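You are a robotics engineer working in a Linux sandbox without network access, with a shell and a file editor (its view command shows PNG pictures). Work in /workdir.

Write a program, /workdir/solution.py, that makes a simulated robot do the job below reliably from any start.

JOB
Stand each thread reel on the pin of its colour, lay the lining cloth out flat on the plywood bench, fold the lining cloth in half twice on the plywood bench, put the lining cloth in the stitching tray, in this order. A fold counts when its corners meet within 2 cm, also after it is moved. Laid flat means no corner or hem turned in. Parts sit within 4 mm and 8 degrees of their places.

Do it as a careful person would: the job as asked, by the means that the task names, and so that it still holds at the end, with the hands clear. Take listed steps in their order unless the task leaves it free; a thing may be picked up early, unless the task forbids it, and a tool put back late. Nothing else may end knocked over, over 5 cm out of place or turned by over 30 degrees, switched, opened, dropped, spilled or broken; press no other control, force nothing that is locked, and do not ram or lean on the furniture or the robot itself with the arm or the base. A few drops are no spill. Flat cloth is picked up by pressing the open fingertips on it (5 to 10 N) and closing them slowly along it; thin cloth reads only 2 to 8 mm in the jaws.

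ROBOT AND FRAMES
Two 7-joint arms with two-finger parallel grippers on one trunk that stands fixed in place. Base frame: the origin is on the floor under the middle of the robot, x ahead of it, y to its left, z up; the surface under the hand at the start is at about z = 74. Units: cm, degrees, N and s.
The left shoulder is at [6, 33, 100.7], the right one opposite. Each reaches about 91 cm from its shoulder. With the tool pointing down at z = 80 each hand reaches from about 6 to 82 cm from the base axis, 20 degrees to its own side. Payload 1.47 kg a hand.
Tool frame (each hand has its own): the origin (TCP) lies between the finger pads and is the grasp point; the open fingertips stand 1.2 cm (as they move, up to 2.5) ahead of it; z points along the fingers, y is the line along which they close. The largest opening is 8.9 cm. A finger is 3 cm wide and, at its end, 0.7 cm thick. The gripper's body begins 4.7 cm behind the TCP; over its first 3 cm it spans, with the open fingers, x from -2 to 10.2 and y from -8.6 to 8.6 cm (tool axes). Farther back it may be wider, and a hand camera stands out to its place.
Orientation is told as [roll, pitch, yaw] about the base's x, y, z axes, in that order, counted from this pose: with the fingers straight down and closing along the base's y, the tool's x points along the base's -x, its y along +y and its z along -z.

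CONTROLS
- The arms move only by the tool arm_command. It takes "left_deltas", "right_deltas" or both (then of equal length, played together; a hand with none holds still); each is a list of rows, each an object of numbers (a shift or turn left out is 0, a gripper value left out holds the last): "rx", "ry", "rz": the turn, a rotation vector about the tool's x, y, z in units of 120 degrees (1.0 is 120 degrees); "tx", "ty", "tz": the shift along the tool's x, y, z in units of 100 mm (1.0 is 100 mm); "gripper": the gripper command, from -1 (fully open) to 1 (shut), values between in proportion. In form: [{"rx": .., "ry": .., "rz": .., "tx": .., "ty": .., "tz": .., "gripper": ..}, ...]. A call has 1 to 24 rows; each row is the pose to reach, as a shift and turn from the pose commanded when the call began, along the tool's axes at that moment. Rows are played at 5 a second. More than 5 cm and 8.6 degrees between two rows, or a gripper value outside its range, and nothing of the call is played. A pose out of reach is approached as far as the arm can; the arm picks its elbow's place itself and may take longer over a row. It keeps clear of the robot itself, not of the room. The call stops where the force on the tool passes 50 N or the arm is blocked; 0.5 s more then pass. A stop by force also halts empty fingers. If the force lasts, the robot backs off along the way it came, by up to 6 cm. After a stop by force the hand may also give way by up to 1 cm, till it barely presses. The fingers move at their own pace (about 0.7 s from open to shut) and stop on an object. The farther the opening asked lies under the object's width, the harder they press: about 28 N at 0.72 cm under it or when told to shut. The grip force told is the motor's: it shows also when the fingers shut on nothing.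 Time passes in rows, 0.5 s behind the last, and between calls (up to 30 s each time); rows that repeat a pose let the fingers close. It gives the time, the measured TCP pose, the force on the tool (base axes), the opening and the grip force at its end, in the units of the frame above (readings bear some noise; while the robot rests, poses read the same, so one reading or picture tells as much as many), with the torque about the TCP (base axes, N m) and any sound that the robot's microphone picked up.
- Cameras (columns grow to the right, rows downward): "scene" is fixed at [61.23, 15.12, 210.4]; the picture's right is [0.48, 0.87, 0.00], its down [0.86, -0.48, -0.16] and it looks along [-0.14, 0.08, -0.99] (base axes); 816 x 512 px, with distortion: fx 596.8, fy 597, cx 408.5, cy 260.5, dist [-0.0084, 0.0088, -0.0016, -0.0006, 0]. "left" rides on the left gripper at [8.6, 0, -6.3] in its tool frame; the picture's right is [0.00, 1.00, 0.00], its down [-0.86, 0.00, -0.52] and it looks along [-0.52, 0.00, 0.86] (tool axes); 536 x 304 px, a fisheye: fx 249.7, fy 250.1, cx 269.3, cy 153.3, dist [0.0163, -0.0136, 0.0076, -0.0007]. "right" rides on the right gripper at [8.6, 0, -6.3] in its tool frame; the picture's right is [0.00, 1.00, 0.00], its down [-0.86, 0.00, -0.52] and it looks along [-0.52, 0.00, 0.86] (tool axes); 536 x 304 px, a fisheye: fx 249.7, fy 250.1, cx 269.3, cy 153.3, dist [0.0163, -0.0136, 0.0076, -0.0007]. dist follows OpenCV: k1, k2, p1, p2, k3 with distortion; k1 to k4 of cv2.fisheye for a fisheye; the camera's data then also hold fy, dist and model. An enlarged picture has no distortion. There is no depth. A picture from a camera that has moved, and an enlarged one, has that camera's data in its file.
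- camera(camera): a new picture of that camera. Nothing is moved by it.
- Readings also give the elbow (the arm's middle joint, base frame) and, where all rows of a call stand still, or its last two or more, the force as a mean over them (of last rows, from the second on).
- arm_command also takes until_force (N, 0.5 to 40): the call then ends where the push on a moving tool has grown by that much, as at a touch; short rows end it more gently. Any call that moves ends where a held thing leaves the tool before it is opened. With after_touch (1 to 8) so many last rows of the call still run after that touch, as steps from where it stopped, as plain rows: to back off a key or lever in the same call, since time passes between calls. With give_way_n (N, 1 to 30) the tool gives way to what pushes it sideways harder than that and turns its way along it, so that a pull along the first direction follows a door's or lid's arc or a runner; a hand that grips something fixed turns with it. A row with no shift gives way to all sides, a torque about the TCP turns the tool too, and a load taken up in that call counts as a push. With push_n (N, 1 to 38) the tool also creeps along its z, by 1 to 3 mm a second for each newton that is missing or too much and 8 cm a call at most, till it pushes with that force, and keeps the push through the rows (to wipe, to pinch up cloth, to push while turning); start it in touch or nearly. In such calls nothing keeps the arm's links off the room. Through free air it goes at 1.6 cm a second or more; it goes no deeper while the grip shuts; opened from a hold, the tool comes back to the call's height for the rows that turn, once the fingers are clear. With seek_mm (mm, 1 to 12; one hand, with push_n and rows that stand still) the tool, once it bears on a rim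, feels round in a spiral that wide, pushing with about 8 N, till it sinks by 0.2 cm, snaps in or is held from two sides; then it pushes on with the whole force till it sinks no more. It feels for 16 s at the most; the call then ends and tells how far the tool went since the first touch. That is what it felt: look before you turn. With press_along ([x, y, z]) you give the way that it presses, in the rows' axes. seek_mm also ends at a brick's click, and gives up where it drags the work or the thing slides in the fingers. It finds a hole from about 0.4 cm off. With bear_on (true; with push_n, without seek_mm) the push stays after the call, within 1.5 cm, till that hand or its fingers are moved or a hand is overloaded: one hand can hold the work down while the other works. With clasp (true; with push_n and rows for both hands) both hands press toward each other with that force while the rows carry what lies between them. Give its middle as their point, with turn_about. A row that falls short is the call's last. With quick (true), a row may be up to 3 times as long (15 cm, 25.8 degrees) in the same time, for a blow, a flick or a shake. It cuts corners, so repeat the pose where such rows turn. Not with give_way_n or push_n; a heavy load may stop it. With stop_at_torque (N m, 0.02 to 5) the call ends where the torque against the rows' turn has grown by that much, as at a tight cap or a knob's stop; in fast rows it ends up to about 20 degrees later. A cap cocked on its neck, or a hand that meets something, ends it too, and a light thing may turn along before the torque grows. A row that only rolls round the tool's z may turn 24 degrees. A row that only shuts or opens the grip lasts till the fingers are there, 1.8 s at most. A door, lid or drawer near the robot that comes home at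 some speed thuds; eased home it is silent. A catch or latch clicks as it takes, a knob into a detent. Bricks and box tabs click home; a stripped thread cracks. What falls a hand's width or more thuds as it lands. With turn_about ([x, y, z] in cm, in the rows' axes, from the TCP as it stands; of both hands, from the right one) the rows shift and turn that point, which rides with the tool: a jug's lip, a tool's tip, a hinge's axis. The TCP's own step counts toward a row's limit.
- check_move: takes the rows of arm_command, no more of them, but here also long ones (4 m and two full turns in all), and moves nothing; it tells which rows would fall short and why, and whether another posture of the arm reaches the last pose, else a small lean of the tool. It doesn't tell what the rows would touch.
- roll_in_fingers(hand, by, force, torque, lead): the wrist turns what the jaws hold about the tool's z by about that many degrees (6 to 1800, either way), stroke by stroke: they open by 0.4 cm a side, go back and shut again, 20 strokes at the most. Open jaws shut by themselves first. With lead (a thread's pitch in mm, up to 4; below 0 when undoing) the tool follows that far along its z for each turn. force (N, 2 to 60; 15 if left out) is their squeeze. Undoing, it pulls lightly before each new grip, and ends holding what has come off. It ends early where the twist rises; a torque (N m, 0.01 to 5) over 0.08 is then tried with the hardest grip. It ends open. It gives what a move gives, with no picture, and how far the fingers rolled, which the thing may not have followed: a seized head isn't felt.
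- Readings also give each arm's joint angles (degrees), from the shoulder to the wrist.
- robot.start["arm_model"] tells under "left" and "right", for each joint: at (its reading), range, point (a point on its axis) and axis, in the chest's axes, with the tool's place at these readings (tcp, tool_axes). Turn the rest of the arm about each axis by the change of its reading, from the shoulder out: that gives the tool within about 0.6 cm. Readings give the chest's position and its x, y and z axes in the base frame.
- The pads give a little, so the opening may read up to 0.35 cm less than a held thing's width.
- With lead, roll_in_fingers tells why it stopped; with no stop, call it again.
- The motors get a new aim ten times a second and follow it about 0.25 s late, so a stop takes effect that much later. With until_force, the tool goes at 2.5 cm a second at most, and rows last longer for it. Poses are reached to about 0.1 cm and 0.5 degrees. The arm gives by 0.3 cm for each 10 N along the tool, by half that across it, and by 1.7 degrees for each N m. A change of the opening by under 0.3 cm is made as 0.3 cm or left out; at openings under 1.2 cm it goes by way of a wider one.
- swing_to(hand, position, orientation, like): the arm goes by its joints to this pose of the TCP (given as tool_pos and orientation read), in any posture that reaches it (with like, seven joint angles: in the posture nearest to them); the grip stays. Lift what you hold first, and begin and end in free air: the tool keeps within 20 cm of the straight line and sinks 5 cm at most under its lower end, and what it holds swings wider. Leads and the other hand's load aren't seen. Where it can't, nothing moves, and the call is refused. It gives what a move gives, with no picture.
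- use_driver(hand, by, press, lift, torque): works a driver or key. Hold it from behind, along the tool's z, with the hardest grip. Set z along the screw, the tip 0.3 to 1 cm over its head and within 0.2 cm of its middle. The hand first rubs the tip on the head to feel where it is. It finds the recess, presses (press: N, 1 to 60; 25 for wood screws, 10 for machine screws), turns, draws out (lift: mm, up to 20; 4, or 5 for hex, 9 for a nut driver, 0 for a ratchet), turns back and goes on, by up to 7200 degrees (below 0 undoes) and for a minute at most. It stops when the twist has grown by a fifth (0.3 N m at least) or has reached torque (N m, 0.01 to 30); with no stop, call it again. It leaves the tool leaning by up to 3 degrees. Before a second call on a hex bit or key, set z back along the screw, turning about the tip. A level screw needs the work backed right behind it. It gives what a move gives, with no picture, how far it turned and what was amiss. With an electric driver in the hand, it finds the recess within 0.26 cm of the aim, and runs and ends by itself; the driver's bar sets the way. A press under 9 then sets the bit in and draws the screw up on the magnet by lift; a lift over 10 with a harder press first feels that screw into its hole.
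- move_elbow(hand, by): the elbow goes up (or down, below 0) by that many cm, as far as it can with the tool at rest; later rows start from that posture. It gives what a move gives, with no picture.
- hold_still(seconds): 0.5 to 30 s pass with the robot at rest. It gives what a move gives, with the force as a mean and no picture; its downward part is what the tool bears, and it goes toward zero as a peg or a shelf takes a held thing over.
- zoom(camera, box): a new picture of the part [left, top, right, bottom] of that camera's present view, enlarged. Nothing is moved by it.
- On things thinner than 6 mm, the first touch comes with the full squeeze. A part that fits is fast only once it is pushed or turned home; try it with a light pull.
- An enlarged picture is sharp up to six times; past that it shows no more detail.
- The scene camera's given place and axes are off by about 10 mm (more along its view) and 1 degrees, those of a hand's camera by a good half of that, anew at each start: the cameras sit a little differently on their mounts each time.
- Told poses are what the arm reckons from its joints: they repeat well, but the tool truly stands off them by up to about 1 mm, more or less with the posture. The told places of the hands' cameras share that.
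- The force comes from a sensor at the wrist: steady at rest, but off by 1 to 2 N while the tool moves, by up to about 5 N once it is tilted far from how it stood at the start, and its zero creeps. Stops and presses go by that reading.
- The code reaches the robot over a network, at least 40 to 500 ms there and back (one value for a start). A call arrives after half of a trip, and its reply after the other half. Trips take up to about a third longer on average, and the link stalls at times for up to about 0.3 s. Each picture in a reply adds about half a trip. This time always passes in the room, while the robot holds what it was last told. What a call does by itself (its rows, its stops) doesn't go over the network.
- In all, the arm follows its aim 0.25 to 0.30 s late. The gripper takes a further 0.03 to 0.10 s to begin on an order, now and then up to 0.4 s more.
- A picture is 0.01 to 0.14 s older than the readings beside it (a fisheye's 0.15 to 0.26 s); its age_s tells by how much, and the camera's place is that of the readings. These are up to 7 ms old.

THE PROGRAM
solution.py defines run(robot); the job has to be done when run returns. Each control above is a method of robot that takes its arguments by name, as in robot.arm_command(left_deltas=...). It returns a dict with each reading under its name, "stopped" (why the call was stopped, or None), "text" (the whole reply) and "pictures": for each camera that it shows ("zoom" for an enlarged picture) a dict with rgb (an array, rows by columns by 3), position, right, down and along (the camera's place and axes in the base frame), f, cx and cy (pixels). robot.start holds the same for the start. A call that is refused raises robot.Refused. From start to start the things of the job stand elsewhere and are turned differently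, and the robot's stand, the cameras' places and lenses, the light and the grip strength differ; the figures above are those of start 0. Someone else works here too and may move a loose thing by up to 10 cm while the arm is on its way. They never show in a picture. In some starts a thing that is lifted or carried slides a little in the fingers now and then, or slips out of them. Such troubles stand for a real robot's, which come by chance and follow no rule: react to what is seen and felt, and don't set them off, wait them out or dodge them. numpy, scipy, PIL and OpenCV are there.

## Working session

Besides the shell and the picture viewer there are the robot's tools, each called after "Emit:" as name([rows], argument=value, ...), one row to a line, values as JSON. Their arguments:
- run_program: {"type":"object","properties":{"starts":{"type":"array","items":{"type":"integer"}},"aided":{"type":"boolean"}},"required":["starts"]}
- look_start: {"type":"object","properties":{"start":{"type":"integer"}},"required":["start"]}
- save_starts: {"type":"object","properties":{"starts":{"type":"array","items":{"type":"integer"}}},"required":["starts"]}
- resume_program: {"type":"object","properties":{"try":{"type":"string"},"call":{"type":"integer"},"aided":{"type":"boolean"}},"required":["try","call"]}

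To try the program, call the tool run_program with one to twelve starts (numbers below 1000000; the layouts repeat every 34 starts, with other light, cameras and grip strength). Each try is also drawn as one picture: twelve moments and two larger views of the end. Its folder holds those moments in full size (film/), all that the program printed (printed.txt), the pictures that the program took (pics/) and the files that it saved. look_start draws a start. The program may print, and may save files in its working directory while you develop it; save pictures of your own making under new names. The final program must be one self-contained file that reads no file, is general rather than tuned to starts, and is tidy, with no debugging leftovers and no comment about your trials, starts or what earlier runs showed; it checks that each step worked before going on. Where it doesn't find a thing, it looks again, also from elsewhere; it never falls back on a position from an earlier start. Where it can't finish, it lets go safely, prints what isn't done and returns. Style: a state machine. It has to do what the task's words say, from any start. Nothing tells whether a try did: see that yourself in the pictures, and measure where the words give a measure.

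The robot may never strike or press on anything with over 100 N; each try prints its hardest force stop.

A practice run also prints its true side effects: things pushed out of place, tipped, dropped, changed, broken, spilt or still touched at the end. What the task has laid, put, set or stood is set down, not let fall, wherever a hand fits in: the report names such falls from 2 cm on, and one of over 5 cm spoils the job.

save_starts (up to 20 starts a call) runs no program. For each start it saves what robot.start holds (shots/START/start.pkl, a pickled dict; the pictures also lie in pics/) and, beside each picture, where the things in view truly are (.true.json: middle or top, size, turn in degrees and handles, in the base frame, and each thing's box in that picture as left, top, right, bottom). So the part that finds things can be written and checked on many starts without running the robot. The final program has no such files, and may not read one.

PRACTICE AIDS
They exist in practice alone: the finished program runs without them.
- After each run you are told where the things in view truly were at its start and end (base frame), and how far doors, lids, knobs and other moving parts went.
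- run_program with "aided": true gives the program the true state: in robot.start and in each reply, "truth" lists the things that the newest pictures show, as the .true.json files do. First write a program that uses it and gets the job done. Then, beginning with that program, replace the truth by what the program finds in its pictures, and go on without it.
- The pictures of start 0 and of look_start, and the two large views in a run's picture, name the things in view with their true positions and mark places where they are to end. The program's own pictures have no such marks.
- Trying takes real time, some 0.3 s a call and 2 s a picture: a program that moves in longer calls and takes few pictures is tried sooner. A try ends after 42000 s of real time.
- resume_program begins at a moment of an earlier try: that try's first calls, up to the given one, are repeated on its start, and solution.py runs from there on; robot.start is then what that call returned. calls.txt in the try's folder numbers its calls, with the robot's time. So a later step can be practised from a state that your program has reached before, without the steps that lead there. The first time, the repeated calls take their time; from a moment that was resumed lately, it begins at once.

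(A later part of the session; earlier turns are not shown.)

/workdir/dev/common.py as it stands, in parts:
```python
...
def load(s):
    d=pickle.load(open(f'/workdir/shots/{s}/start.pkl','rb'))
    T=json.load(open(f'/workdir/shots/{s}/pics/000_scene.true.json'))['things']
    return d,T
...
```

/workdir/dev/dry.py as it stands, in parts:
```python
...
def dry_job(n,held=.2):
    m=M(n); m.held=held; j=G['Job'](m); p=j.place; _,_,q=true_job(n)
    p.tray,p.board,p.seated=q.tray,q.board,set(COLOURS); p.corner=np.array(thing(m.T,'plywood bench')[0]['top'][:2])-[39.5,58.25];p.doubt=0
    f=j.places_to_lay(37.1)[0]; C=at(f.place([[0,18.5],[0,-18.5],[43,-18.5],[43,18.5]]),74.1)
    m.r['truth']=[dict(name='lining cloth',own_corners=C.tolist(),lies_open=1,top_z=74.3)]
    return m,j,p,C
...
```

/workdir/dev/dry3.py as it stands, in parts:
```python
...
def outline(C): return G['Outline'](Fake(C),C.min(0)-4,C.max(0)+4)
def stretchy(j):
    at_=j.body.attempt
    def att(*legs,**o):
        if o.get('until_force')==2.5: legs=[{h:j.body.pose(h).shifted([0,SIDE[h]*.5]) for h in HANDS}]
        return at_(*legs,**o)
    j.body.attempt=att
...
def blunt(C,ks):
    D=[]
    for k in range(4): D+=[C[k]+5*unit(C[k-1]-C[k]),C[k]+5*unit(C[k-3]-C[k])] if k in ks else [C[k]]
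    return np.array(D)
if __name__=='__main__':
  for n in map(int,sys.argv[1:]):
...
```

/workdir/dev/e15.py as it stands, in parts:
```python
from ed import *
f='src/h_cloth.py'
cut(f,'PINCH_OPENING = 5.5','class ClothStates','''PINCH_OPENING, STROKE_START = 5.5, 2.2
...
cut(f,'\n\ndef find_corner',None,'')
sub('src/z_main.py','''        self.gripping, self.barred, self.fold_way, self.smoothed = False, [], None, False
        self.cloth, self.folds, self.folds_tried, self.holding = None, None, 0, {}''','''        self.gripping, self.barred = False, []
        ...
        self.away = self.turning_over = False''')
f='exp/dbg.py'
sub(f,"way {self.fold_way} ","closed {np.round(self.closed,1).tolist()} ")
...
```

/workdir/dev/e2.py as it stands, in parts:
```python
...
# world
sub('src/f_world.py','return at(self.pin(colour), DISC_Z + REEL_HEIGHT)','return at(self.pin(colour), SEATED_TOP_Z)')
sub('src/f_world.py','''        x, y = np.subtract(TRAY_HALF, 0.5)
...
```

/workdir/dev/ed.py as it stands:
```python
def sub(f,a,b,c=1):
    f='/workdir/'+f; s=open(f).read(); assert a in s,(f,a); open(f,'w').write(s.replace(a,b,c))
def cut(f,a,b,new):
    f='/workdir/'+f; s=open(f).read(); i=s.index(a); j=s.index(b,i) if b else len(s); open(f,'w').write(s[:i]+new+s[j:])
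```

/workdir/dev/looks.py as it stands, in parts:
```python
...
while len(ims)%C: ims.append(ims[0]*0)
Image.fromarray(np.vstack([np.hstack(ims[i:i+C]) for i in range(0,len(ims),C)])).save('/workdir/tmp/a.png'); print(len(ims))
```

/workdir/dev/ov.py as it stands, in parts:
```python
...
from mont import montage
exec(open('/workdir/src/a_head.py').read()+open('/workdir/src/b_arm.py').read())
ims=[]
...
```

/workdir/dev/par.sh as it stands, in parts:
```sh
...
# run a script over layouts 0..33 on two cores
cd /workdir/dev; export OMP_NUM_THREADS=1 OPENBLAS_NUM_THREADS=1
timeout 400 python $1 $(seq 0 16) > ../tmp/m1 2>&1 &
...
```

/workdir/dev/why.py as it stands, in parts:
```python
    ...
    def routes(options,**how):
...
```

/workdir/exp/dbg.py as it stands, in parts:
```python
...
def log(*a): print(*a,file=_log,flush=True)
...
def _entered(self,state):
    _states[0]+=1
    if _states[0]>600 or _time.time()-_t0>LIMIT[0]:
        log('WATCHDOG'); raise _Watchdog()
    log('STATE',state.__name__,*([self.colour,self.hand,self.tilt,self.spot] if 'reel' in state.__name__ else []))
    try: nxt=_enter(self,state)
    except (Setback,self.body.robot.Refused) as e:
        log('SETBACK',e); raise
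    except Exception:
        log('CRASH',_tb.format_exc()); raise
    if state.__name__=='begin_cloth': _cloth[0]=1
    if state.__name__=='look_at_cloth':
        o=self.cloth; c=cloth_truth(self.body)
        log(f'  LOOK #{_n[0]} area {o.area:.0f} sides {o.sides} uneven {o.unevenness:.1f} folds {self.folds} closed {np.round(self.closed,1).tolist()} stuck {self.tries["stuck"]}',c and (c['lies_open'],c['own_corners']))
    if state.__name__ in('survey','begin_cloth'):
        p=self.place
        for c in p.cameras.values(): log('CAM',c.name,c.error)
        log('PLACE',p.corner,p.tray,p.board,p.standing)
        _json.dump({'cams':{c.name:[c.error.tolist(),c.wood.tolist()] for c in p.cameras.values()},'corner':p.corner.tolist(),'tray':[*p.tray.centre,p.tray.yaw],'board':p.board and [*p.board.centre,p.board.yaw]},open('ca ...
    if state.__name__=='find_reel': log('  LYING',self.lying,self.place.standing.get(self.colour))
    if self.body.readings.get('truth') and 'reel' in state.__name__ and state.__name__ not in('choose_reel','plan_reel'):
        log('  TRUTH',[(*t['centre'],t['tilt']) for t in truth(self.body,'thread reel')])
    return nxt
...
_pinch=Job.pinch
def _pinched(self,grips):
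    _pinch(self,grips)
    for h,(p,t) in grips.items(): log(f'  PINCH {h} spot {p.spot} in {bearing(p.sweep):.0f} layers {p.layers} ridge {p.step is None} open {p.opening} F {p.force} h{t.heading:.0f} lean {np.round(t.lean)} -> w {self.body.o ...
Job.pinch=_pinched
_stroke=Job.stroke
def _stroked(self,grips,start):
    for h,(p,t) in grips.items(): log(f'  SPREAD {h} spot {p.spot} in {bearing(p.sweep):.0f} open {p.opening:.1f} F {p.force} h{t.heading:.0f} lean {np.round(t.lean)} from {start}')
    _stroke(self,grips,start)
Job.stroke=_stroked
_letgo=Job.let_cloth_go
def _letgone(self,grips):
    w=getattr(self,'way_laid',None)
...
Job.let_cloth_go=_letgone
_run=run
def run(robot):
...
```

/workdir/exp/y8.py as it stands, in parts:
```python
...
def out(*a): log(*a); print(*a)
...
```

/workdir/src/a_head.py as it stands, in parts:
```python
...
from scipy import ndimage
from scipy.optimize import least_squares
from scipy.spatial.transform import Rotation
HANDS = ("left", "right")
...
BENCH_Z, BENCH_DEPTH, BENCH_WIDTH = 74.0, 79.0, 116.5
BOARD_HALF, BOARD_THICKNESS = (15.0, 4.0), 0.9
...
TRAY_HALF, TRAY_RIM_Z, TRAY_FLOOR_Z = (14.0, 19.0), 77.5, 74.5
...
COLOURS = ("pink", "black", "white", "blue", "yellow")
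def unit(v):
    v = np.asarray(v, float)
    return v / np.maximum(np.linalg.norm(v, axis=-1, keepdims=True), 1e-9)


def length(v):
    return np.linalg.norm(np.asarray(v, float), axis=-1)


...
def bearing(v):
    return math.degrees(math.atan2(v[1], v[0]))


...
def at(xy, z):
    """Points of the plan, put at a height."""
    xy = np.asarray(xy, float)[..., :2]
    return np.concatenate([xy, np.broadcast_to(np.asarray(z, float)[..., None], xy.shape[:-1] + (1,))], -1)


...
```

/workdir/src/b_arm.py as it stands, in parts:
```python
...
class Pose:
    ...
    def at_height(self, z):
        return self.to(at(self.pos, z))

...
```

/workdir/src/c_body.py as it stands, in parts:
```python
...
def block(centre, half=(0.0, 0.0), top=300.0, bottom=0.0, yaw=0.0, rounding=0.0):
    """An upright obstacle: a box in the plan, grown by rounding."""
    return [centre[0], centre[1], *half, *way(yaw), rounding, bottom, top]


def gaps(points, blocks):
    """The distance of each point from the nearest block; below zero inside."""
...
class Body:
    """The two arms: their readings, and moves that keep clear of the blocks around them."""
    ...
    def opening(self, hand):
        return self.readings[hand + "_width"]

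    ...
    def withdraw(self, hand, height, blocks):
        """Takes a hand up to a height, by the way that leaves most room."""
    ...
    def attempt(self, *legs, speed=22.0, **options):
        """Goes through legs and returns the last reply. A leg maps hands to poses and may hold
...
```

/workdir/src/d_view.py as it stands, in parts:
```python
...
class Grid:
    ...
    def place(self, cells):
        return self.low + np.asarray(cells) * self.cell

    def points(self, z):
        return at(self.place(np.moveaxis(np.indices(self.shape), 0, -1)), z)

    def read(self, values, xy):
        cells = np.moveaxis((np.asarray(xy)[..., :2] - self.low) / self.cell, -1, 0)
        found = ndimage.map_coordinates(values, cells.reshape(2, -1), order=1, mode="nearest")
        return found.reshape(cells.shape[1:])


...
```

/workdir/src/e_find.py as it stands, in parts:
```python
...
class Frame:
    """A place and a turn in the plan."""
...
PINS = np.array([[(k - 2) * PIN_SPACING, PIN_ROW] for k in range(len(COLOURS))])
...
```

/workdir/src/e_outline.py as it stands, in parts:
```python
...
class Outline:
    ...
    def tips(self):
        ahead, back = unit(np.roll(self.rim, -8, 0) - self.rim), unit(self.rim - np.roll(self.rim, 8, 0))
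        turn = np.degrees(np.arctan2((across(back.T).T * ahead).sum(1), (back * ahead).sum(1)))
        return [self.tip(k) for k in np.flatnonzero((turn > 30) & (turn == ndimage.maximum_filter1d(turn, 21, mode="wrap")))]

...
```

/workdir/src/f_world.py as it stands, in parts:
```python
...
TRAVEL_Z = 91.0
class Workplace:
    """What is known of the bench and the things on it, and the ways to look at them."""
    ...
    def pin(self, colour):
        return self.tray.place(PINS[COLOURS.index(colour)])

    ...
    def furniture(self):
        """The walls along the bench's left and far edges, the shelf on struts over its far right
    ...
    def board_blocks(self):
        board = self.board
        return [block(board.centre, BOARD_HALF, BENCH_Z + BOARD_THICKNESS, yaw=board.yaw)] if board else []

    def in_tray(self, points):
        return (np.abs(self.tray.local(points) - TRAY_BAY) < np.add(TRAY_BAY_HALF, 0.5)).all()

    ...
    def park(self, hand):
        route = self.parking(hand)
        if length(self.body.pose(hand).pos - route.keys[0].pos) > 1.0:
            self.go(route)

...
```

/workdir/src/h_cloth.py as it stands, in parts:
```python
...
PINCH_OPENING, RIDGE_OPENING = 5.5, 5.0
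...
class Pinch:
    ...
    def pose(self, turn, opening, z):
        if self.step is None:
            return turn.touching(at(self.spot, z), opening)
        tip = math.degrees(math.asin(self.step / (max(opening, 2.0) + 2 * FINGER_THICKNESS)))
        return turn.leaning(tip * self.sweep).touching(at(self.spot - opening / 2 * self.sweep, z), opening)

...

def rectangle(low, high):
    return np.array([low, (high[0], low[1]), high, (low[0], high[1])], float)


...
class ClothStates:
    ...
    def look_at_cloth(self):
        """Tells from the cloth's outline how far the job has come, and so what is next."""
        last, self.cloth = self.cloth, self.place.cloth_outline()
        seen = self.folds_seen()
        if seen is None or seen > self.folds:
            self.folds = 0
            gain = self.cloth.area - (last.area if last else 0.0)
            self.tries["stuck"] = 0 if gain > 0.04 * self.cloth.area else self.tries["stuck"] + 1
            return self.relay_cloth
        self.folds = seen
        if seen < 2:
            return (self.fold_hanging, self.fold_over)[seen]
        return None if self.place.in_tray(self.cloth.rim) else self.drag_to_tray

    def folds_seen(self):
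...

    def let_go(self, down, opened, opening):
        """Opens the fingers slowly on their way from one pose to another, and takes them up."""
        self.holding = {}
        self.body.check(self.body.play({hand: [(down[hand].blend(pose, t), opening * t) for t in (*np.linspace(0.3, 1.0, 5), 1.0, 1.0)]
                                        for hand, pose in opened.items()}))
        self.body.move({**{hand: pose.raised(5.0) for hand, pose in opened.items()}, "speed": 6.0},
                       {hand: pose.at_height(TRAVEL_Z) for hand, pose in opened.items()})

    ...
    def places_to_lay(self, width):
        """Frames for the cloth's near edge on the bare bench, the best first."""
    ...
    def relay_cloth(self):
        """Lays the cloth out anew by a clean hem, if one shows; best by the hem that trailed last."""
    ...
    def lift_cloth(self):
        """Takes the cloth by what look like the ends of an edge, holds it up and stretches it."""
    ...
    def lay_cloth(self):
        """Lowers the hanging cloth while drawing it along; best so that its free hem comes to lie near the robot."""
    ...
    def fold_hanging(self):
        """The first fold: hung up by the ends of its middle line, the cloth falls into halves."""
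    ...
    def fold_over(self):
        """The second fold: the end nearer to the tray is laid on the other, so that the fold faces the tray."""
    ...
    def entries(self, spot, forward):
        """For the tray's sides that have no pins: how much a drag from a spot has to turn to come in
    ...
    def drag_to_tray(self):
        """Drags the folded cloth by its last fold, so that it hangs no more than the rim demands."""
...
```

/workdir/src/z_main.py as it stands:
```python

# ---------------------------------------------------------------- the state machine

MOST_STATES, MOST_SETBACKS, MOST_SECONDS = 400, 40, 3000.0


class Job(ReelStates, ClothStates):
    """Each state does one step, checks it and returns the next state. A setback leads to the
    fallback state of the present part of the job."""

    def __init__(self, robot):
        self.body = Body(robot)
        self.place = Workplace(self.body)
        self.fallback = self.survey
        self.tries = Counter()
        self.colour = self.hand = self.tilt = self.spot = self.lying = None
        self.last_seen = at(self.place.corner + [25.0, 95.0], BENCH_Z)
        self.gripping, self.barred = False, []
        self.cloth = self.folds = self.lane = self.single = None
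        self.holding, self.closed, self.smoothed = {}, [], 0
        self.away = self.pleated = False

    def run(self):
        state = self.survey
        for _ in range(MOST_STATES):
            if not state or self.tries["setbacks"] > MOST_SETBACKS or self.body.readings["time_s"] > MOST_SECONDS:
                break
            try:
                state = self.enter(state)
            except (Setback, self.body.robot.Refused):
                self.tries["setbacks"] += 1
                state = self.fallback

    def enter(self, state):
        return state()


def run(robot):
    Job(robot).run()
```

```bash
cd /workdir && cat src/g_reels.py
```

```text
# ---------------------------------------------------------------- states: the reels

REEL_OPENING, RELEASE_OPENING = 4.8, 3.8
GRIP_TILTS = (0, 15, 30, 42, -15, 54)
SETTING_TILTS = (55, 62, 68, -45, -38)
SHIFTING_GRIPS = ((REEL_HEIGHT, 7.4), (2 * REEL_RADIUS, 4.8), (REEL_HEIGHT, 6.3), (2 * REEL_RADIUS, 3.6))
LYING_GRIP = (1.7, 0.8)  # how far the TCP stands off a lying reel's axis, and in from its end


class ReelStates:
    """The states that find the reels and the pins, and bring them together."""

    def survey(self):
        """Looks at pins and reels from several sides; that also tells how the cameras are mounted."""
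        place = self.place
        views = list(place.first_views)
        for view in views:
            place.tray = find_tray(view, *place.bounds) or place.tray
        for spot in ((45, 30), (25, 25), (60, 35), (40, 12), (40, 60)):
            if place.tray is None:
                view = place.look_at("right", at(place.corner + spot, BENCH_Z), tilt=40, distance=34)
                place.tray = find_tray(view, *place.bounds)
        if place.tray is None:
            raise Setback("the stitching tray is not to be seen")
        for turn, tilt, distance in ((60, 12, 24), (0, 40, 32), (0, 12, 21), (-60, 12, 24)):
            views.append(place.look_at("right", at(place.pin("white"), DISC_Z), turn, tilt, distance))
            place.tray = find_tray(views[-1], *place.bounds) or place.tray
        place.park("right")
        tops = [top for view in place.first_views for top, _ in place.loose_tops(view)]
        middle = np.median(tops + [at(place.corner + [25.0, 95.0], 80.0)], 0)
        for turn, tilt, distance in ((-80, 12, 26), (0, 25, 36), (0, 0, 20), (60, 12, 24)):
            views.append(place.look_at("left", middle, turn, tilt, distance))
        place.park("left")
        views.append(place.look("scene"))
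        place.calibrate(views)
        place.note_heap(views[-1])
        self.fallback = self.recover_reel
        return self.choose_reel

    def choose_reel(self):
        """Takes the reels in the order of their pins, from the farther end of the row."""
        place = self.place
        shoulder = self.body.arm["right"].shoulder[:2]
        order = max(COLOURS, COLOURS[::-1], key=lambda row: length(place.pin(row[0]) - shoulder))
        waiting = [colour for colour in order if colour not in place.seated and self.tries[colour] < 14]
        if not waiting:
            return self.check_reels
        self.colour = min(waiting, key=lambda colour: self.tries[colour] // 5)
        self.tries[self.colour] += 1
        return self.plan_reel if self.colour in place.standing else self.find_reel

    def reel_blocks(self):
        """What the hand keeps off around the present reel. After several tries it may brush the cloth."""
        place = self.place
        return [b for b in place.blocks(but=self.colour) if self.tries[self.colour] < 3 or b not in place.heap]

    def free_route(self, hand, options, opening):
        """The best route beside the parked other arm, or None. Grips that were stopped are not tried again."""
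        options = [option for option in options if not any(map(option[1][-1].is_near, self.barred))]
        return self.body.clear_route(hand, options, opening, self.reel_blocks(),
                                     other=self.place.parking(OTHER[hand]).postures)

    def reel_route(self, hand, top, tilt, opening, stand_off=0.0):
        """A route down to the grip on a reel that has its top at a point."""
        outward = self.body.arm[hand].outward(top)
        options = []
        for turn in range(-150, 151, 15):
            grip = Pose.tilted(top, outward + turn, tilt)
            above = grip.at_height(TRAVEL_Z).shifted(-stand_off * way(grip.heading))
            options.append((abs(turn) * (0.1 + max(tilt, 0) / 100), [above, grip.raised(7.5), grip]))
        return self.free_route(hand, options, opening)

    def pin_route(self, hand, tilt):
        return self.reel_route(hand, self.place.seat(self.colour), tilt, RELEASE_OPENING, max(0.0, 1.0 + tilt / 10))

    def bare_spots(self):
        """Where the top of a reel may be on bare bench between the arms, the handiest places first."""
        place = self.place
        spots = Grid(place.corner + 7.0, place.bounds[1] - 10.0, 3.0).points(BENCH_Z + 0.5).reshape(-1, 3)
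        blocks = place.blocks(but=self.colour) + [block(place.tray.centre, TRAY_HALF, yaw=place.tray.yaw)]
        if place.board:
            blocks.append(block(place.board.centre, BOARD_HALF, yaw=place.board.yaw))
        free = gaps(spots, blocks)
        reach = np.max([length(spots[:, :2] - arm.shoulder[:2]) for arm in self.body.arm.values()], 0)
        edge = spots[:, 0] - place.corner[0]
        cost = np.maximum(reach - 62, 0) + 3 * np.maximum(9 - free, 0) + np.maximum(18 - edge, 0) + reach / 50
        return [at(spots[k], BENCH_Z + REEL_HEIGHT) for k in np.argsort(cost) if free[k] > 4.0][:90:5]

    def plan_reel(self):
        """Chooses hand, grip and goal: the pin if that hand reaches it, else a spot for the next grip."""
        top = self.place.standing[self.colour]
        grips = [(hand, tilt) for tilt in GRIP_TILTS for hand in HANDS]
        pinning = [grip for grip in grips if self.pin_route(*grip)]
        taking = [(hand, tilt) for hand, tilt in grips if self.reel_route(hand, top, tilt, REEL_OPENING)]
        for hand, tilt in taking:
            if (hand, tilt) in pinning:
                self.hand, self.tilt, self.spot = hand, tilt, None
                return self.take_reel
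        for spot in self.bare_spots():
            if any(self.reel_route(hand, spot, tilt, REEL_OPENING) for hand, tilt in pinning):
                for hand, tilt in taking:
                    if self.reel_route(hand, spot, tilt, RELEASE_OPENING):
                        self.hand, self.tilt, self.spot = hand, tilt, spot
                        return self.take_reel
        if self.tries[self.colour] < 3:
            return self.choose_reel
        raise Setback(f"no hand can bring the {self.colour} reel on")

    def holds_reel(self):
        return self.gripping and 2.0 < self.body.opening(self.hand) < 6.2

    def grip_and_lift(self, grip, above):
        body, hand = self.body, self.hand
        self.barred.append(grip)
        body.move({hand: grip, "wait": 0.2}, until_force=8)
        self.barred.pop()
        self.gripping = True
        self.place.standing.pop(self.colour, None)
        self.last_seen = grip.pos
        body.move({"open": {hand: 0.0}, hand: grip, "wait": 0.4}, {hand: grip.raised(1.0)}, {hand: above})
        if not self.holds_reel():
            raise Setback(f"the {self.colour} reel is not in the fingers")

    def let_go(self, opening=RELEASE_OPENING):
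        hand, here = self.hand, self.body.pose(self.hand)
        self.gripping, self.last_seen = False, here.pos
        self.body.move({"open": {hand: opening}, "wait": 0.2}, {hand: here.raised(3.0), "speed": 8.0},
                       {hand: here.at_height(TRAVEL_Z)})

    def take_reel(self):
        body, place, hand = self.body, self.place, self.hand
        self.last_seen = place.standing[self.colour]
        route = self.reel_route(hand, self.last_seen, self.tilt, REEL_OPENING)
        place.park(OTHER[hand])
        place.go(route)
        above, _, planned = route.keys
        body.move({hand: planned.raised(4.5), "open": {hand: REEL_OPENING}})
        if self.colour not in place.note_reels(place.look(hand)):
            raise Setback(f"the {self.colour} reel is no longer where it stood")
        grip = planned.to(place.standing[self.colour])
        postures, _ = body.arm[hand].follow(body.joints(hand)[None], [[grip.raised(2.0), grip]])
        if (length(grip.pos - planned.pos) > 0.8
                or body.room(hand, postures, REEL_OPENING, place.blocks(but=self.colour)).min() < min(route.room, 0) - 2):
            body.move({hand: above})
            return self.choose_reel
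        self.grip_and_lift(grip, above)
        return self.pin_reel if self.spot is None else self.set_reel_down

    def set_reel_down(self):
        """Stands the held reel on the bench, to be gripped anew."""
        body, place, hand = self.body, self.place, self.hand
        spots = self.bare_spots() if self.spot is None else [self.spot]
        route = next(filter(None, (self.reel_route(hand, spot, self.tilt, REEL_OPENING) for spot in spots)), None)
        if route is None:
            raise Setback(f"there is nowhere to set the {self.colour} reel down")
        place.go(route)
        down = route.keys[-1]
        body.move({hand: down.raised(2.5)}, speed=15.0)
        body.attempt({hand: down.raised(-0.8)}, speed=2.0, until_force=3)
        self.let_go(REEL_OPENING)
        place.standing[self.colour] = at(down.pos, BENCH_Z + REEL_HEIGHT)
        return self.choose_reel if self.colour in place.note_reels(place.look(hand)) else self.find_reel

    def pin_reel(self):
        body, place, hand = self.body, self.place, self.hand
        route = self.pin_route(hand, self.tilt)
        if route is None:
            raise Setback(f"no clear way to the {self.colour} pin")
        place.go(route)
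        discs, _ = place.note_tray(place.look(hand))
        if not self.holds_reel():
            raise Setback(f"the {self.colour} reel has left the fingers")
        if self.colour not in discs:
            return self.find_pins
        seated = route.keys[-1].to(at(discs[self.colour], SEATED_TOP_Z))
        if length(seated.pos - route.keys[-1].pos) > 2.0:
            return self.pin_reel
        lowest = SEATED_TOP_Z - 0.7
        body.move({hand: seated.raised(7.5)}, {hand: seated.raised(5.8), "speed": 8.0})
        body.attempt({hand: seated.raised(5.0)}, {hand: seated.at_height(lowest)}, speed=2.0, until_force=3)
        if self.holds_reel() and body.pose(hand).pos[2] > lowest + 3.0:
            body.attempt({hand: body.pose(hand), "wait": 0.4}, push_n=5, seek_mm=5,
                         press_along=(-UP @ seated.axes).tolist())
            body.attempt({hand: body.pose(hand).at_height(lowest)}, speed=2.0, until_force=3)
        if not self.holds_reel() or body.pose(hand).pos[2] > lowest + 3.0:
            raise Setback(f"the {self.colour} reel has not gone on its pin")
        place.fit_tray({self.colour: body.pose(hand).pos})
        self.let_go()
        if self.colour not in place.note_tray(place.look(hand))[1]:
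            return self.find_reel
        place.seated.add(self.colour)
        return self.choose_reel

    def find_pins(self):
        """Looks for the pins from farther off, when they aren't where they were."""
        place = self.place
        self.tries["pins"] += 1
        view = place.look_at(self.hand, at(place.pin("white"), DISC_Z), 30 * (-1) ** self.tries["pins"], 12, 32)
        if not any(place.note_tray(view)):
            place.note_tray(place.look("scene"))
        if self.tries["pins"] % 3 == 0:
            raise Setback(f"the {self.colour} pin is not to be seen")
        return self.pin_reel

    def seen_seated(self, colours):
        """Those of some reels that show upright on their pins, from up to three sides."""
        place, seen = self.place, set()
        place.park("left")
        for turn, tilt in ((0, 0), (50, 0), (-30, 55)):
            if set(colours) - seen:
                middle = np.mean([place.seat(colour) for colour in colours], 0)
                seen.update(place.note_tray(place.look_at("right", middle, turn, tilt, 24))[1])
        return seen & set(colours)

    def known_balls(self):
        """Balls over what may be taken for the sought reel: the other reels and its own pin's disc."""
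        tops = self.place.reel_tops(but=self.colour)
        return ([(top - down * UP, 1.9) for top in tops for down in (0.0, 2.0, 4.0, 5.4)]
                + [(at(self.place.pin(self.colour), DISC_Z), DISC_RADIUS + 0.1)])

    def views_of(self, target, *sides):
        """Yields the nearer hand's views of a target, from those sides that it can get to."""
        place = self.place
        hand = place.nearer_hand(target)
        place.park(OTHER[hand])
        for side in sides:
            with suppress(NoWay):
                yield place.look_at(hand, target, *side)

    def search_views(self):
        """Yields views in which the sought reel may show: near where it was, then all over the bench."""
        place = self.place
        near = np.clip(self.last_seen[:2], place.bounds[0] + 10.0, place.bounds[1] - 10.0)
        yield from self.views_of(at(near, BENCH_Z + 2.0), (0, 20, 32))
        for hand in HANDS:
            place.park(hand)
        view = place.look("scene")
        place.note_heap(view)
        yield view
        for spot in itertools.product((20, 52), (25, 60, 95)):
            yield from self.views_of(at(place.corner + spot, BENCH_Z + 2.0), (0, 20, 32))

    def find_reel(self):
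        """Looks for a reel that was moved or has slipped."""
        place = self.place
        place.standing.pop(self.colour, None)
        if length(self.last_seen[:2] - place.pin(self.colour)) < 3.0 and self.seen_seated([self.colour]):
            place.seated.add(self.colour)
            return self.choose_reel
        tried = []
        for view in self.search_views():
            tops = [top for top, _ in place.loose_tops(view)
                    if all(length(view.slid(top, known[2]) - known) > 2.0 for known in place.reel_tops(self.colour))]
            for lead in tops + find_blobs(view, self.colour, place.bounds, self.known_balls())[:2]:
                if len(tried) < 8 and all(length(lead[:2] - old[:2]) > 3.0 for old in tried):
                    tried.append(lead)
                    state = self.follow_lead(lead)
                    if state:
                        self.last_seen = lead
                        return state
        self.tries[self.colour] += 4
        return self.choose_reel

    def follow_lead(self, lead):
        """Looks closely at a place. Returns the state for a reel that stands or lies there, or None."""
        place, views = self.place, []
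        for view in self.views_of(at(lead, BENCH_Z + 3.0), (0, 0, 22), (-70, 5, 22), (70, 5, 22), (0, 55, 22)):
            if self.colour in place.note_reels(view):
                return self.choose_reel
            blobs = find_blobs(view, self.colour, place.bounds, self.known_balls())
            near = [spot for spot in blobs + [top for top, _ in place.loose_tops(view, 26.0)]
                    if length((spot - lead)[:2]) < 5.0]
            if not near and not views:
                return None
            views.append(view)
        if len(views) < 2:
            return None
        middle, axis, agreement = fit_reel(views, self.colour, at(lead, place.ground(lead) + 1.4), place.bounds,
                                           self.known_balls())
        self.lying = middle, axis
        return self.right_reel if agreement > 0.35 and abs(axis[2]) < 0.6 else None

    def right_reel(self):
        """Takes a lying reel slantwise near one end, so that a turn of the hand stands it up."""
        middle, axis = self.lying
        off, inward = LYING_GRIP
        for opening, tilt, hand in itertools.product((5.6, 4.4), SETTING_TILTS, HANDS):
            options = []
            for up in (axis, -axis):
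                down = unit(up[2] * up - UP)
                out, (c, s) = np.sign(tilt) * down, way(tilt)
                x, z = c * out + s * up, s * out - c * up
                pos = middle + (REEL_HEIGHT / 2 - inward) * up - off * down
                grip = self.body.arm[hand].unwound(Pose.from_axes(pos, np.column_stack([x, np.cross(z, x), z])))
                options.append((0.0, [grip.at_height(TRAVEL_Z), grip]))
            route = self.free_route(hand, options, opening)
            spots = (spot - inward * UP for spot in (self.bare_spots() if route else []))
            spot = next((spot for spot in spots if self.reel_route(hand, spot, tilt, REEL_OPENING)), None)
            if spot is not None:
                self.hand, self.tilt, self.spot = hand, tilt, spot
                self.reach_lying_reel(route, opening)
                return self.set_reel_down
        return self.shift_reel

    def reach_lying_reel(self, route, opening):
        above, grip = route.keys
        self.place.park(OTHER[route.hand])
        self.place.go(route)
        self.body.move({route.hand: grip.raised(3.8), "open": {route.hand: opening}}, speed=15.0)
        self.grip_and_lift(grip, above)

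    def shifting_route(self, hand, size, opening):
        """A route down to a grip on the lying reel: by its ends or its sides, as the size says."""
        middle, axis = self.lying
        by_ends = size > 2 * REEL_RADIUS
        options = []
        for turn, tilt, ahead, aside, rise in itertools.product(
                (0, 180), GRIP_TILTS + (-30,), (0.0, 0.9, -0.9, 1.8, -1.8), (0.0, 0.35, -0.35),
                (-0.9, -0.3, 0.3) if by_ends else (-0.9, -0.3)):
            heading = bearing(axis) + 90 * by_ends + turn
            point = middle + at((ahead + 0.9 * way(tilt)[1]) * way(heading), rise)
            grip = self.body.arm[hand].unwound(Pose.tilted(point, heading, tilt).touching(point, size))
            beside = grip.shifted(aside * (opening - size) * way(heading + 90))
            options.append((abs(tilt) / 5 + 4 * abs(ahead) + 20 * abs(aside) + 10 * rise,
                            [beside.at_height(TRAVEL_Z), beside], grip))
        poses = [option[1][-1] for option in options]
        balls, radii = hand_balls(np.array([p.pos for p in poses]), np.array([p.axes for p in poses]), opening)
        clear = (gaps(balls, self.reel_blocks()) > radii).all(1) & self.body.arm[hand].solve(poses)[1]
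        return self.free_route(hand, list(itertools.compress(options, clear)), opening)

    def laying_route(self, hand, grip, opening):
        """A route that lays the reel, held with a grip, on bare bench and in line with the arm."""
        middle, axis = self.lying
        for spot in self.bare_spots():
            arm, options = self.body.arm[hand], []
            for turn in (0, 180, 20, 160, -20, 200, 40, 140, -40, 220):
                by = arm.outward(spot) + turn - bearing(axis)
                down = arm.unwound(grip.turned(by, middle).shifted(at(spot, BENCH_Z + 1.4) - middle))
                options.append((len(options), [down.at_height(TRAVEL_Z), down]))
            route = self.free_route(hand, options, opening)
            if route:
                return route
        return None

    def shift_reel(self):
        """Takes a reel that lies in a tight place as best it can and lays it where there is room."""
        for (size, opening), hand in itertools.product(SHIFTING_GRIPS, HANDS):
            route = self.shifting_route(hand, size, opening)
            laying = route and self.laying_route(hand, route.note, opening)
            if laying:
                self.hand, self.tilt = hand, None
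                self.reach_lying_reel(route, opening)
                self.place.go(laying)
                self.body.move({hand: laying.keys[-1].raised(2.5)}, speed=15.0)
                self.body.attempt({hand: laying.keys[-1].raised(-1.0)}, speed=2.0, until_force=3)
                self.let_go(opening)
                return self.choose_reel
        self.tries[self.colour] += 1
        raise Setback(f"no hand can take the lying {self.colour} reel")

    def recover_reel(self):
        """After a setback: hands up, a held reel back on the bench, and another look."""
        body, place = self.body, self.place
        if self.gripping and not (self.holds_reel() and self.tilt is not None):
            self.gripping, self.last_seen = False, body.pose(self.hand).pos
            body.attempt({"open": {self.hand: MAX_OPENING}, "wait": 2.0})
        for hand in HANDS:
            body.withdraw(hand, TRAVEL_Z, place.blocks())
        if self.gripping:
            self.spot = None
            return self.set_reel_down
        place.standing.pop(self.colour, None)
        return self.choose_reel

    def check_reels(self):
        """Makes sure that all reels stand on their pins, and where that leaves the tray."""
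        place = self.place
        missing = place.seated - self.seen_seated(place.seated)
        place.seated -= missing
        for colour in missing:
            self.last_seen = place.seat(colour)
        return self.choose_reel if missing else self.begin_cloth
```

```bash
cd /workdir && python - <<'EOF'
import sys,re; sys.path.insert(0,'/workdir/dev')
from ed import *
s=open('src/h_cloth.py').read()
s=s.replace('def let_go(self, down','def release(self, down').replace('self.let_go(','self.release(')
s=re.sub(r'\bmiddles\(','side_middles(',s)
open('src/h_cloth.py','w').write(s)
sub('src/a_head.py','from scipy.optimize','from scipy.interpolate import BPoly\nfrom scipy.optimize')
sub('src/f_world.py','    def in_tray(self','''    def bare(self, points):
        """How far points of the bench are from its front edge, the tray and the board."""
        blocks = [block(self.tray.centre, TRAY_HALF, yaw=self.tray.yaw, rounding=0.5), *self.board_blocks()]
        return np.minimum(gaps(at(points, BENCH_Z / 2), blocks), points[..., 0] - self.corner[0])

    def in_tray(self''')
open('src/z_main.py','w').write('''

# ---------------------------------------------------------------- the state machine

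MOST_STATES, MOST_SETBACKS, MOST_SECONDS = 400, 40, 3000.0
CLOTH_STEPS = ("laid out flat", "folded once", "folded twice", "in the stitching tray")


class Job(ReelStates, ClothStates):
    """Each state does one step, checks it and returns the next state. A setback leads to the
    fallback state of the present part of the job."""

    def __init__(self, robot):
        self.body = Body(robot)
        self.place = Workplace(self.body)
        self.fallback = self.survey
        self.tries = Counter()
        self.colour = self.hand = self.tilt = self.spot = self.lying = None
        self.last_seen = at(self.place.corner + [25.0, 95.0], BENCH_Z)
        self.gripping, self.barred = False, []
        self.cloth = self.crease = None
        self.holding, self.trailed = {}, np.zeros(2)
        self.folds = self.cloth_steps = 0

    def run(self):
        state = self.survey
        for _ in range(MOST_STATES):
            if not state or self.tries["setbacks"] > MOST_SETBACKS or self.body.readings["time_s"] > MOST_SECONDS:
                break
            try:
                state = self.enter(state)
            except (Setback, self.body.robot.Refused):
                self.tries["setbacks"] += 1
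                state = self.fallback
        if state:
            self.give_up()
        for colour in set(COLOURS) - self.place.seated:
            print(f"Not done: the {colour} reel is not on its pin.")
        for step in CLOTH_STEPS[self.cloth_steps:]:
            print(f"Not done: the lining cloth is not {step}.")

    def enter(self, state):
        return state()

    def give_up(self):
        """Sets down what a hand holds and takes both hands up."""
        body = self.body
        holders = [self.hand] if self.gripping else list(self.holding)
        with suppress(Setback, body.robot.Refused):
            if holders:
                body.attempt({hand: body.pose(hand).at_height(BENCH_Z + 3.5) for hand in holders}, until_force=3)
            body.attempt({"open": dict.fromkeys(HANDS, PINCH_OPENING), "wait": 0.8})
            for hand in HANDS:
                body.withdraw(hand, TRAVEL_Z, self.place.furniture())


def run(robot):
    Job(robot).run()
''')
sub('src/h_cloth.py','''            self.folds = 0
            gain''','''            self.folds = self.cloth_steps = 0
            gain''')
sub('src/h_cloth.py','''        self.folds = seen
        if seen < 2:
            return (self.fold_hanging, self.fold_over)[seen]
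        return None if self.place.in_tray(self.cloth.rim) else self.drag_to_tray
''','''        self.folds, self.cloth_steps = seen, seen + 1 + (seen == 2 and self.place.in_tray(self.cloth.rim))
        return (self.fold_hanging, self.fold_over, self.drag_to_tray, None)[self.cloth_steps - 1]
''')
cut('exp/dbg.py','def _pinched','_run=run','''def _pinched(self,grips):
    _pinch(self,grips)
    for h,(p,t) in grips.items(): log(f'  PINCH {h} spot {p.spot} in {bearing(p.sweep):.0f} ridge {p.step is None} open {p.opening} F {p.force} h{t.heading:.0f} lean {np.round(t.lean)} -> w {self.body.opening(h)}')
Job.pinch=_pinched
_trail=Job.trail_down
def _trailed(self,routes,speed):
    r=routes[0]; d=r.keys[-3].tips-r.keys[-7].tips
    log(f'  TRAIL hands {len(routes)} dir {bearing(d):.0f} run {length(d[:2]):.0f}',*[f'{r.hand} {r.keys[-3].tips} h{r.keys[-3].heading:.0f} l{np.round(r.keys[-3].lean)}' for r in routes])
    _trail(self,routes,speed)
Job.trail_down=_trailed
''')
sub('exp/dbg.py',"folds {self.folds} closed {np.round(self.closed,1).tolist()} stuck","folds {self.cloth_steps-1 if self.cloth_steps else None} stuck")
EOF
cat > dev/dry7.py <<'EOF'
"""the whole cloth stage on the kinematic mock"""
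from why import *
def rect(c,yaw,w,d): return G['Frame'](np.array(c),yaw).place([(0,-w/2),(d,-w/2),(d,w/2),(0,w/2)])
if __name__=='__main__':
  for n in map(int,sys.argv[1:]):
    m,j,p,C=dry_job(n,.3); C=C[:,:2]; out=[n]; t0=time.process_time(); stretchy(j); T=[0]
    def lap(): t=time.process_time(); d=t-max(T[0],t0); T[0]=t; return f'({d:.0f}s)'
    seen=[]; td=j.trail_down; j.trail_down=lambda r,s:(seen.append(r),td(r,s))
    tk=j.take; taken=[]; j.take=lambda r:(taken.append(r),tk(r))[1]
    def tr(): r=seen[-1]; return f'dir{bearing(r[0].keys[-3].tips-r[0].keys[-7].tips):.0f} run{length((r[0].keys[-3].tips-r[0].keys[-7].tips)[:2]):.0f} l{[round(length(x.keys[-3].lean)) for x in r]}'
    try:
        f=j.places_to_lay(37.1)[0]; g=j.places_to_lay(43)[0]; out.append(f'lane {f.centre.round()}/{f.yaw} free {p.bare(f.place(G["filling"]((0,-18.5),(43,18.5)))).min():.1f},{p.bare(g.place(G["filling"]((0,-21.5),(37,21.5)))).min():.1f}')
        if os.environ.get('LIFT','1')=='1':
            j.cloth=outline(blunt(C,(0,1,2,3))); park(p); j.lift_cloth(); j.lay_cloth(); out.append('lay '+tr()+lap())
            for ks in ((2,3),(0,1)):
                j.cloth=outline(blunt(C,ks)); park(p); j.tries['hems']=0; r=j.relay_cloth(); out.append(('near ','far ')[ks[0]==0]+(tr() if r==j.look_at_cloth else 'NO')+lap())
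        j.cloth=outline(C); park(p)
        if j.fold_hanging()!=j.look_at_cloth: raise G['Setback']('NOFOLD1')
        R=seen[-1]; out.append('f1 '+tr()+lap())
        a,b=[r.keys[-3].tips[:2] for r in R]; half=length(a-b)/2+2; back=unit((R[0].keys[-7].tips-R[0].keys[-3].tips)[:2]); hang=R[0].keys[2].tips[2]-76.5
        S=Frame((a+b)/2,bearing(back)).place([(-2.5,-half),(hang,-half),(hang,half),(-2.5,half)]); out[-1]+=f' at{S.mean(0).round()}'
        j.cloth=outline(S); park(p)
        if j.fold_over()!=j.look_at_cloth: raise G['Setback']('NOFOLD2')
        r=taken[-1][0]; out.append(f'f2 {r.hand[0]} l{length(r.keys[1].lean):.0f}'+lap())
        K=Frame(S.mean(0),bearing(-j.crease)).place([(0,-10.75),(half,-10.75),(half,10.75),(0,10.75)])
        j.cloth=outline(K); park(p)
        if j.drag_to_tray()!=j.look_at_cloth: raise G['Setback']('NODRAG')
        r=taken[-1][0]; out.append(f'drag {r.hand[0]} l{length(r.keys[1].lean):.0f} turn{j.entries(r.note[0].spot,j.crease)[0][0]:.0f}'+lap())
    except G['Setback'] as e: out.append(repr(e))
    print(*out,sep=' | ',flush=True)
EOF
./build.sh exp/dbg.py && cd dev && timeout 550 python dry7.py 0 1 2 3 2>&1 | tail -30 | cut -c1-400
```

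```text
0 | lane [28. 43.]/0 free 0.7,-1.7 | lay dir180 run36 l[20, 0](4s) | near NO(2s) | far NO(1s) | f1 dir-170 run29 l[26, 26](2s) at[37. 39.] | f2 l l1(0s) | drag l l2 turn17(0s)
1 | lane [28. 14.]/0 free 3.4,0.8 | lay dir180 run54 l[0, 20](4s) | near dir180 run47 l[0, 16](1s) | far NO(2s) | f1 dir-120 run27 l[34, 20](11s) at[52.  8.] | f2 r l7(1s) | drag l l16 turn98(1s)
2 | lane [30.  4.]/8 free 1.4,-1.4 | lay dir-172 run50 l[0, 20](4s) | near dir-172 run48 l[0, 0](1s) | far dir8 run42 l[7, 16](2s) | f1 dir-160 run29 l[20, 21](7s) at[45.  4.] | f2 l l1(1s) | drag r l2 turn15(0s)
3 | lane [34. 11.]/8 free 2.4,-0.7 | lay dir8 run50 l[40, 20](3s) | near dir-172 run48 l[0, 0](2s) | far NO(1s) | Setback('NOFOLD1')
```

```bash
cd /workdir/dev && cat > plan34.py <<'EOF'
from dry7 import *
ims=[]
for n in range(34):
    m,j,p,C=dry_job(n,.3); im=np.full((200,270,3),255,np.uint8)
    def poly(P,c): cv2.polylines(im,[np.array([[(75-y)*1.9,(105-x)*1.9] for x,y in P],np.int32)],True,c,1,cv2.LINE_AA)
    R=G['rectangle']; poly(R(*p.bounds),(0,0,0)); poly(p.tray.place(R(-np.array(TRAY_HALF),TRAY_HALF)),(0,90,180)); poly(p.tray.place(PINS),(255,0,0))
    poly(p.board.place(R(-np.array(BOARD_HALF),BOARD_HALF)),(0,150,0)); poly(C[:,:2],(0,0,255))
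    for s in(33,-33): cv2.circle(im,(int((75-s)*1.9),int(99*1.9)),int(70*1.9),(190,190,190),1)
    cv2.putText(im,f'{n} {p.bare(j.places_to_lay(37.1)[0].place(G["filling"]((0,-18.5),(43,18.5)))).min():.1f}',(3,12),0,.45,(0,0,0),1); ims.append(im)
while len(ims)%6: ims.append(ims[0]*0)
cv2.imwrite('/workdir/tmp/a.png',np.vstack([np.hstack(ims[i:i+6]) for i in range(0,len(ims),6)]))
EOF
python plan34.py 2>&1 | tail -3
```

```text
(no output)
```

View /workdir/tmp/a.png

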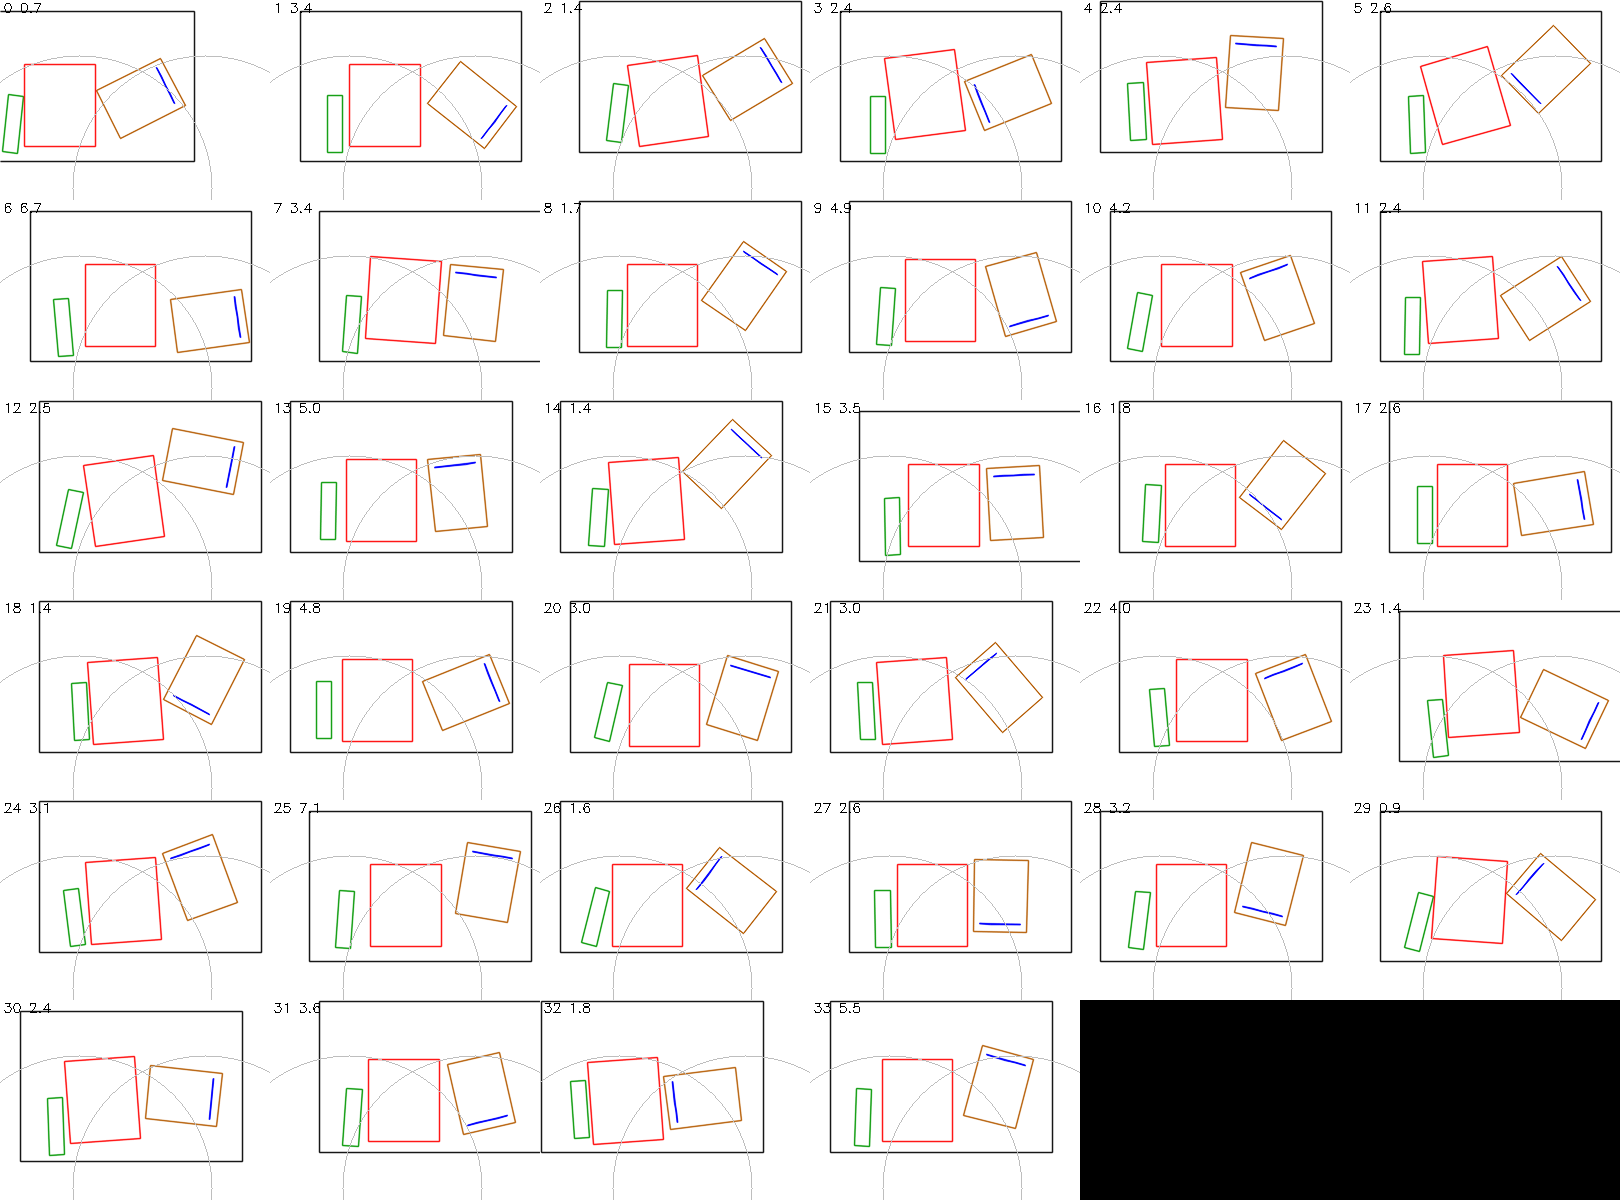

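```bash
cd /workdir/dev && grep -n "def true_job" -A14 mock.py | cut -c1-220; python - <<'EOF'
import glob,json
D={}
for f in glob.glob('/workdir/runs/*/calib.json'):
    n=int(f.split('start')[1].split('/')[0]); c=json.load(open(f))
    if 'tray' in c: D[n%34]=(n,[round(x) for x in c['tray']],[round(x) for x in c['corner']])
for k in sorted(D): print(k,D[k],end=' | ')
EOF
```

```text
14:def true_job(n):
15-    m=Mock(n); j=Job(m); p=j.place; T=m.T
16-    t=thing(T,'stitching tray','centre')[0]; p.tray=Frame(np.array(t['centre'][:2]),t['yaw'])
17-    t=thing(T,'reel board')[0]; p.board=Frame(np.array(t['centre'][:2]),t['yaw']+90)
18-    p.standing={c:np.array(t['centre'])+[0,0,2.8] for c,t in zip(ORD,thing(T,'thread reel'))}
19-    return m,j,p
20-if __name__=='__main__':
21-  for n in map(int,sys.argv[1:]):
22-    m,j,p=true_job(n); o=f'{n}:'; t0=time.process_time()
23-    try:
24-        for a in ((60, 12, 24), (0, 40, 32), (0, 12, 21), (-60, 12, 24)): p.look_at('right',at(p.pin('white'),DISC_Z),*a)
25-        p.park('right')
26-        for a in ((-80, 12, 26), (0, 25, 36), (0, 0, 20), (60, 12, 24)): p.look_at('left',np.median(list(p.standing.values()),0),*a)
27-        o+=f' sw{m.swings}'
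28-        p.corner=np.array(thing(m.T,'plywood bench')[0]['top'][:2])-[39.5,58.25];p.doubt=0;p.note_heap(p.first_views[0])
0 (0, [53, 1, -153], [20, -28]) | 1 (1, [50, -31, 142], [20, -58]) | 2 (2, [64, -34, -149], [25, -62]) | 3 (3, [56, -29, 21], [20, -58]) | 4 (4, [67, -17, 266], [25, -52]) | 5 (5, [69, -28, 44], [20, -58]) | 6 (6, [41, -35, -173], [20, -58]) | 7 (7, [51, -32, -97], [20, -68]) | 8 (8, [60, -33, 235], [25, -62]) | 9 (9, [56, -36, 106], [25, -62]) | 10 (10, [53, -29, 289], [20, -58]) | 11 (11, [53, -28, -147], [20, -58]) | 12 (12, [72, -31, 169], [25, -62]) | 13 (13, [56, -24, 276], [24, -52]) | 14 (14, [71, -23, -134], [25, -52]) | 15 (15, [51, -33, -87], [20, -68]) | 16 (16, [60, -32, 52], [25, -62]) | 17 (17, [50, -32, 189], [25, -62]) | 19 (19, [56, -28, 202], [25, -52]) | 20 (20, [54, -31, 253], [25, -57]) | 22 (22, [54, -37, -67], [25, -62]) | 23 (23, [48, -38, 154], [20, -67]) | 24 (24, [64, -29, -69], [25, -62]) | 26 (26, [57, -26, -38], [25, -52]) | 29 (29, [54, -31, -40], [20, -58]) | 30 (30, [54, -21, 174], [20, -52]) | 31 (31, [56, -36, 103], [25, -68]) | 33 (33, [59, -24, 256], [25, -52]) | 
```

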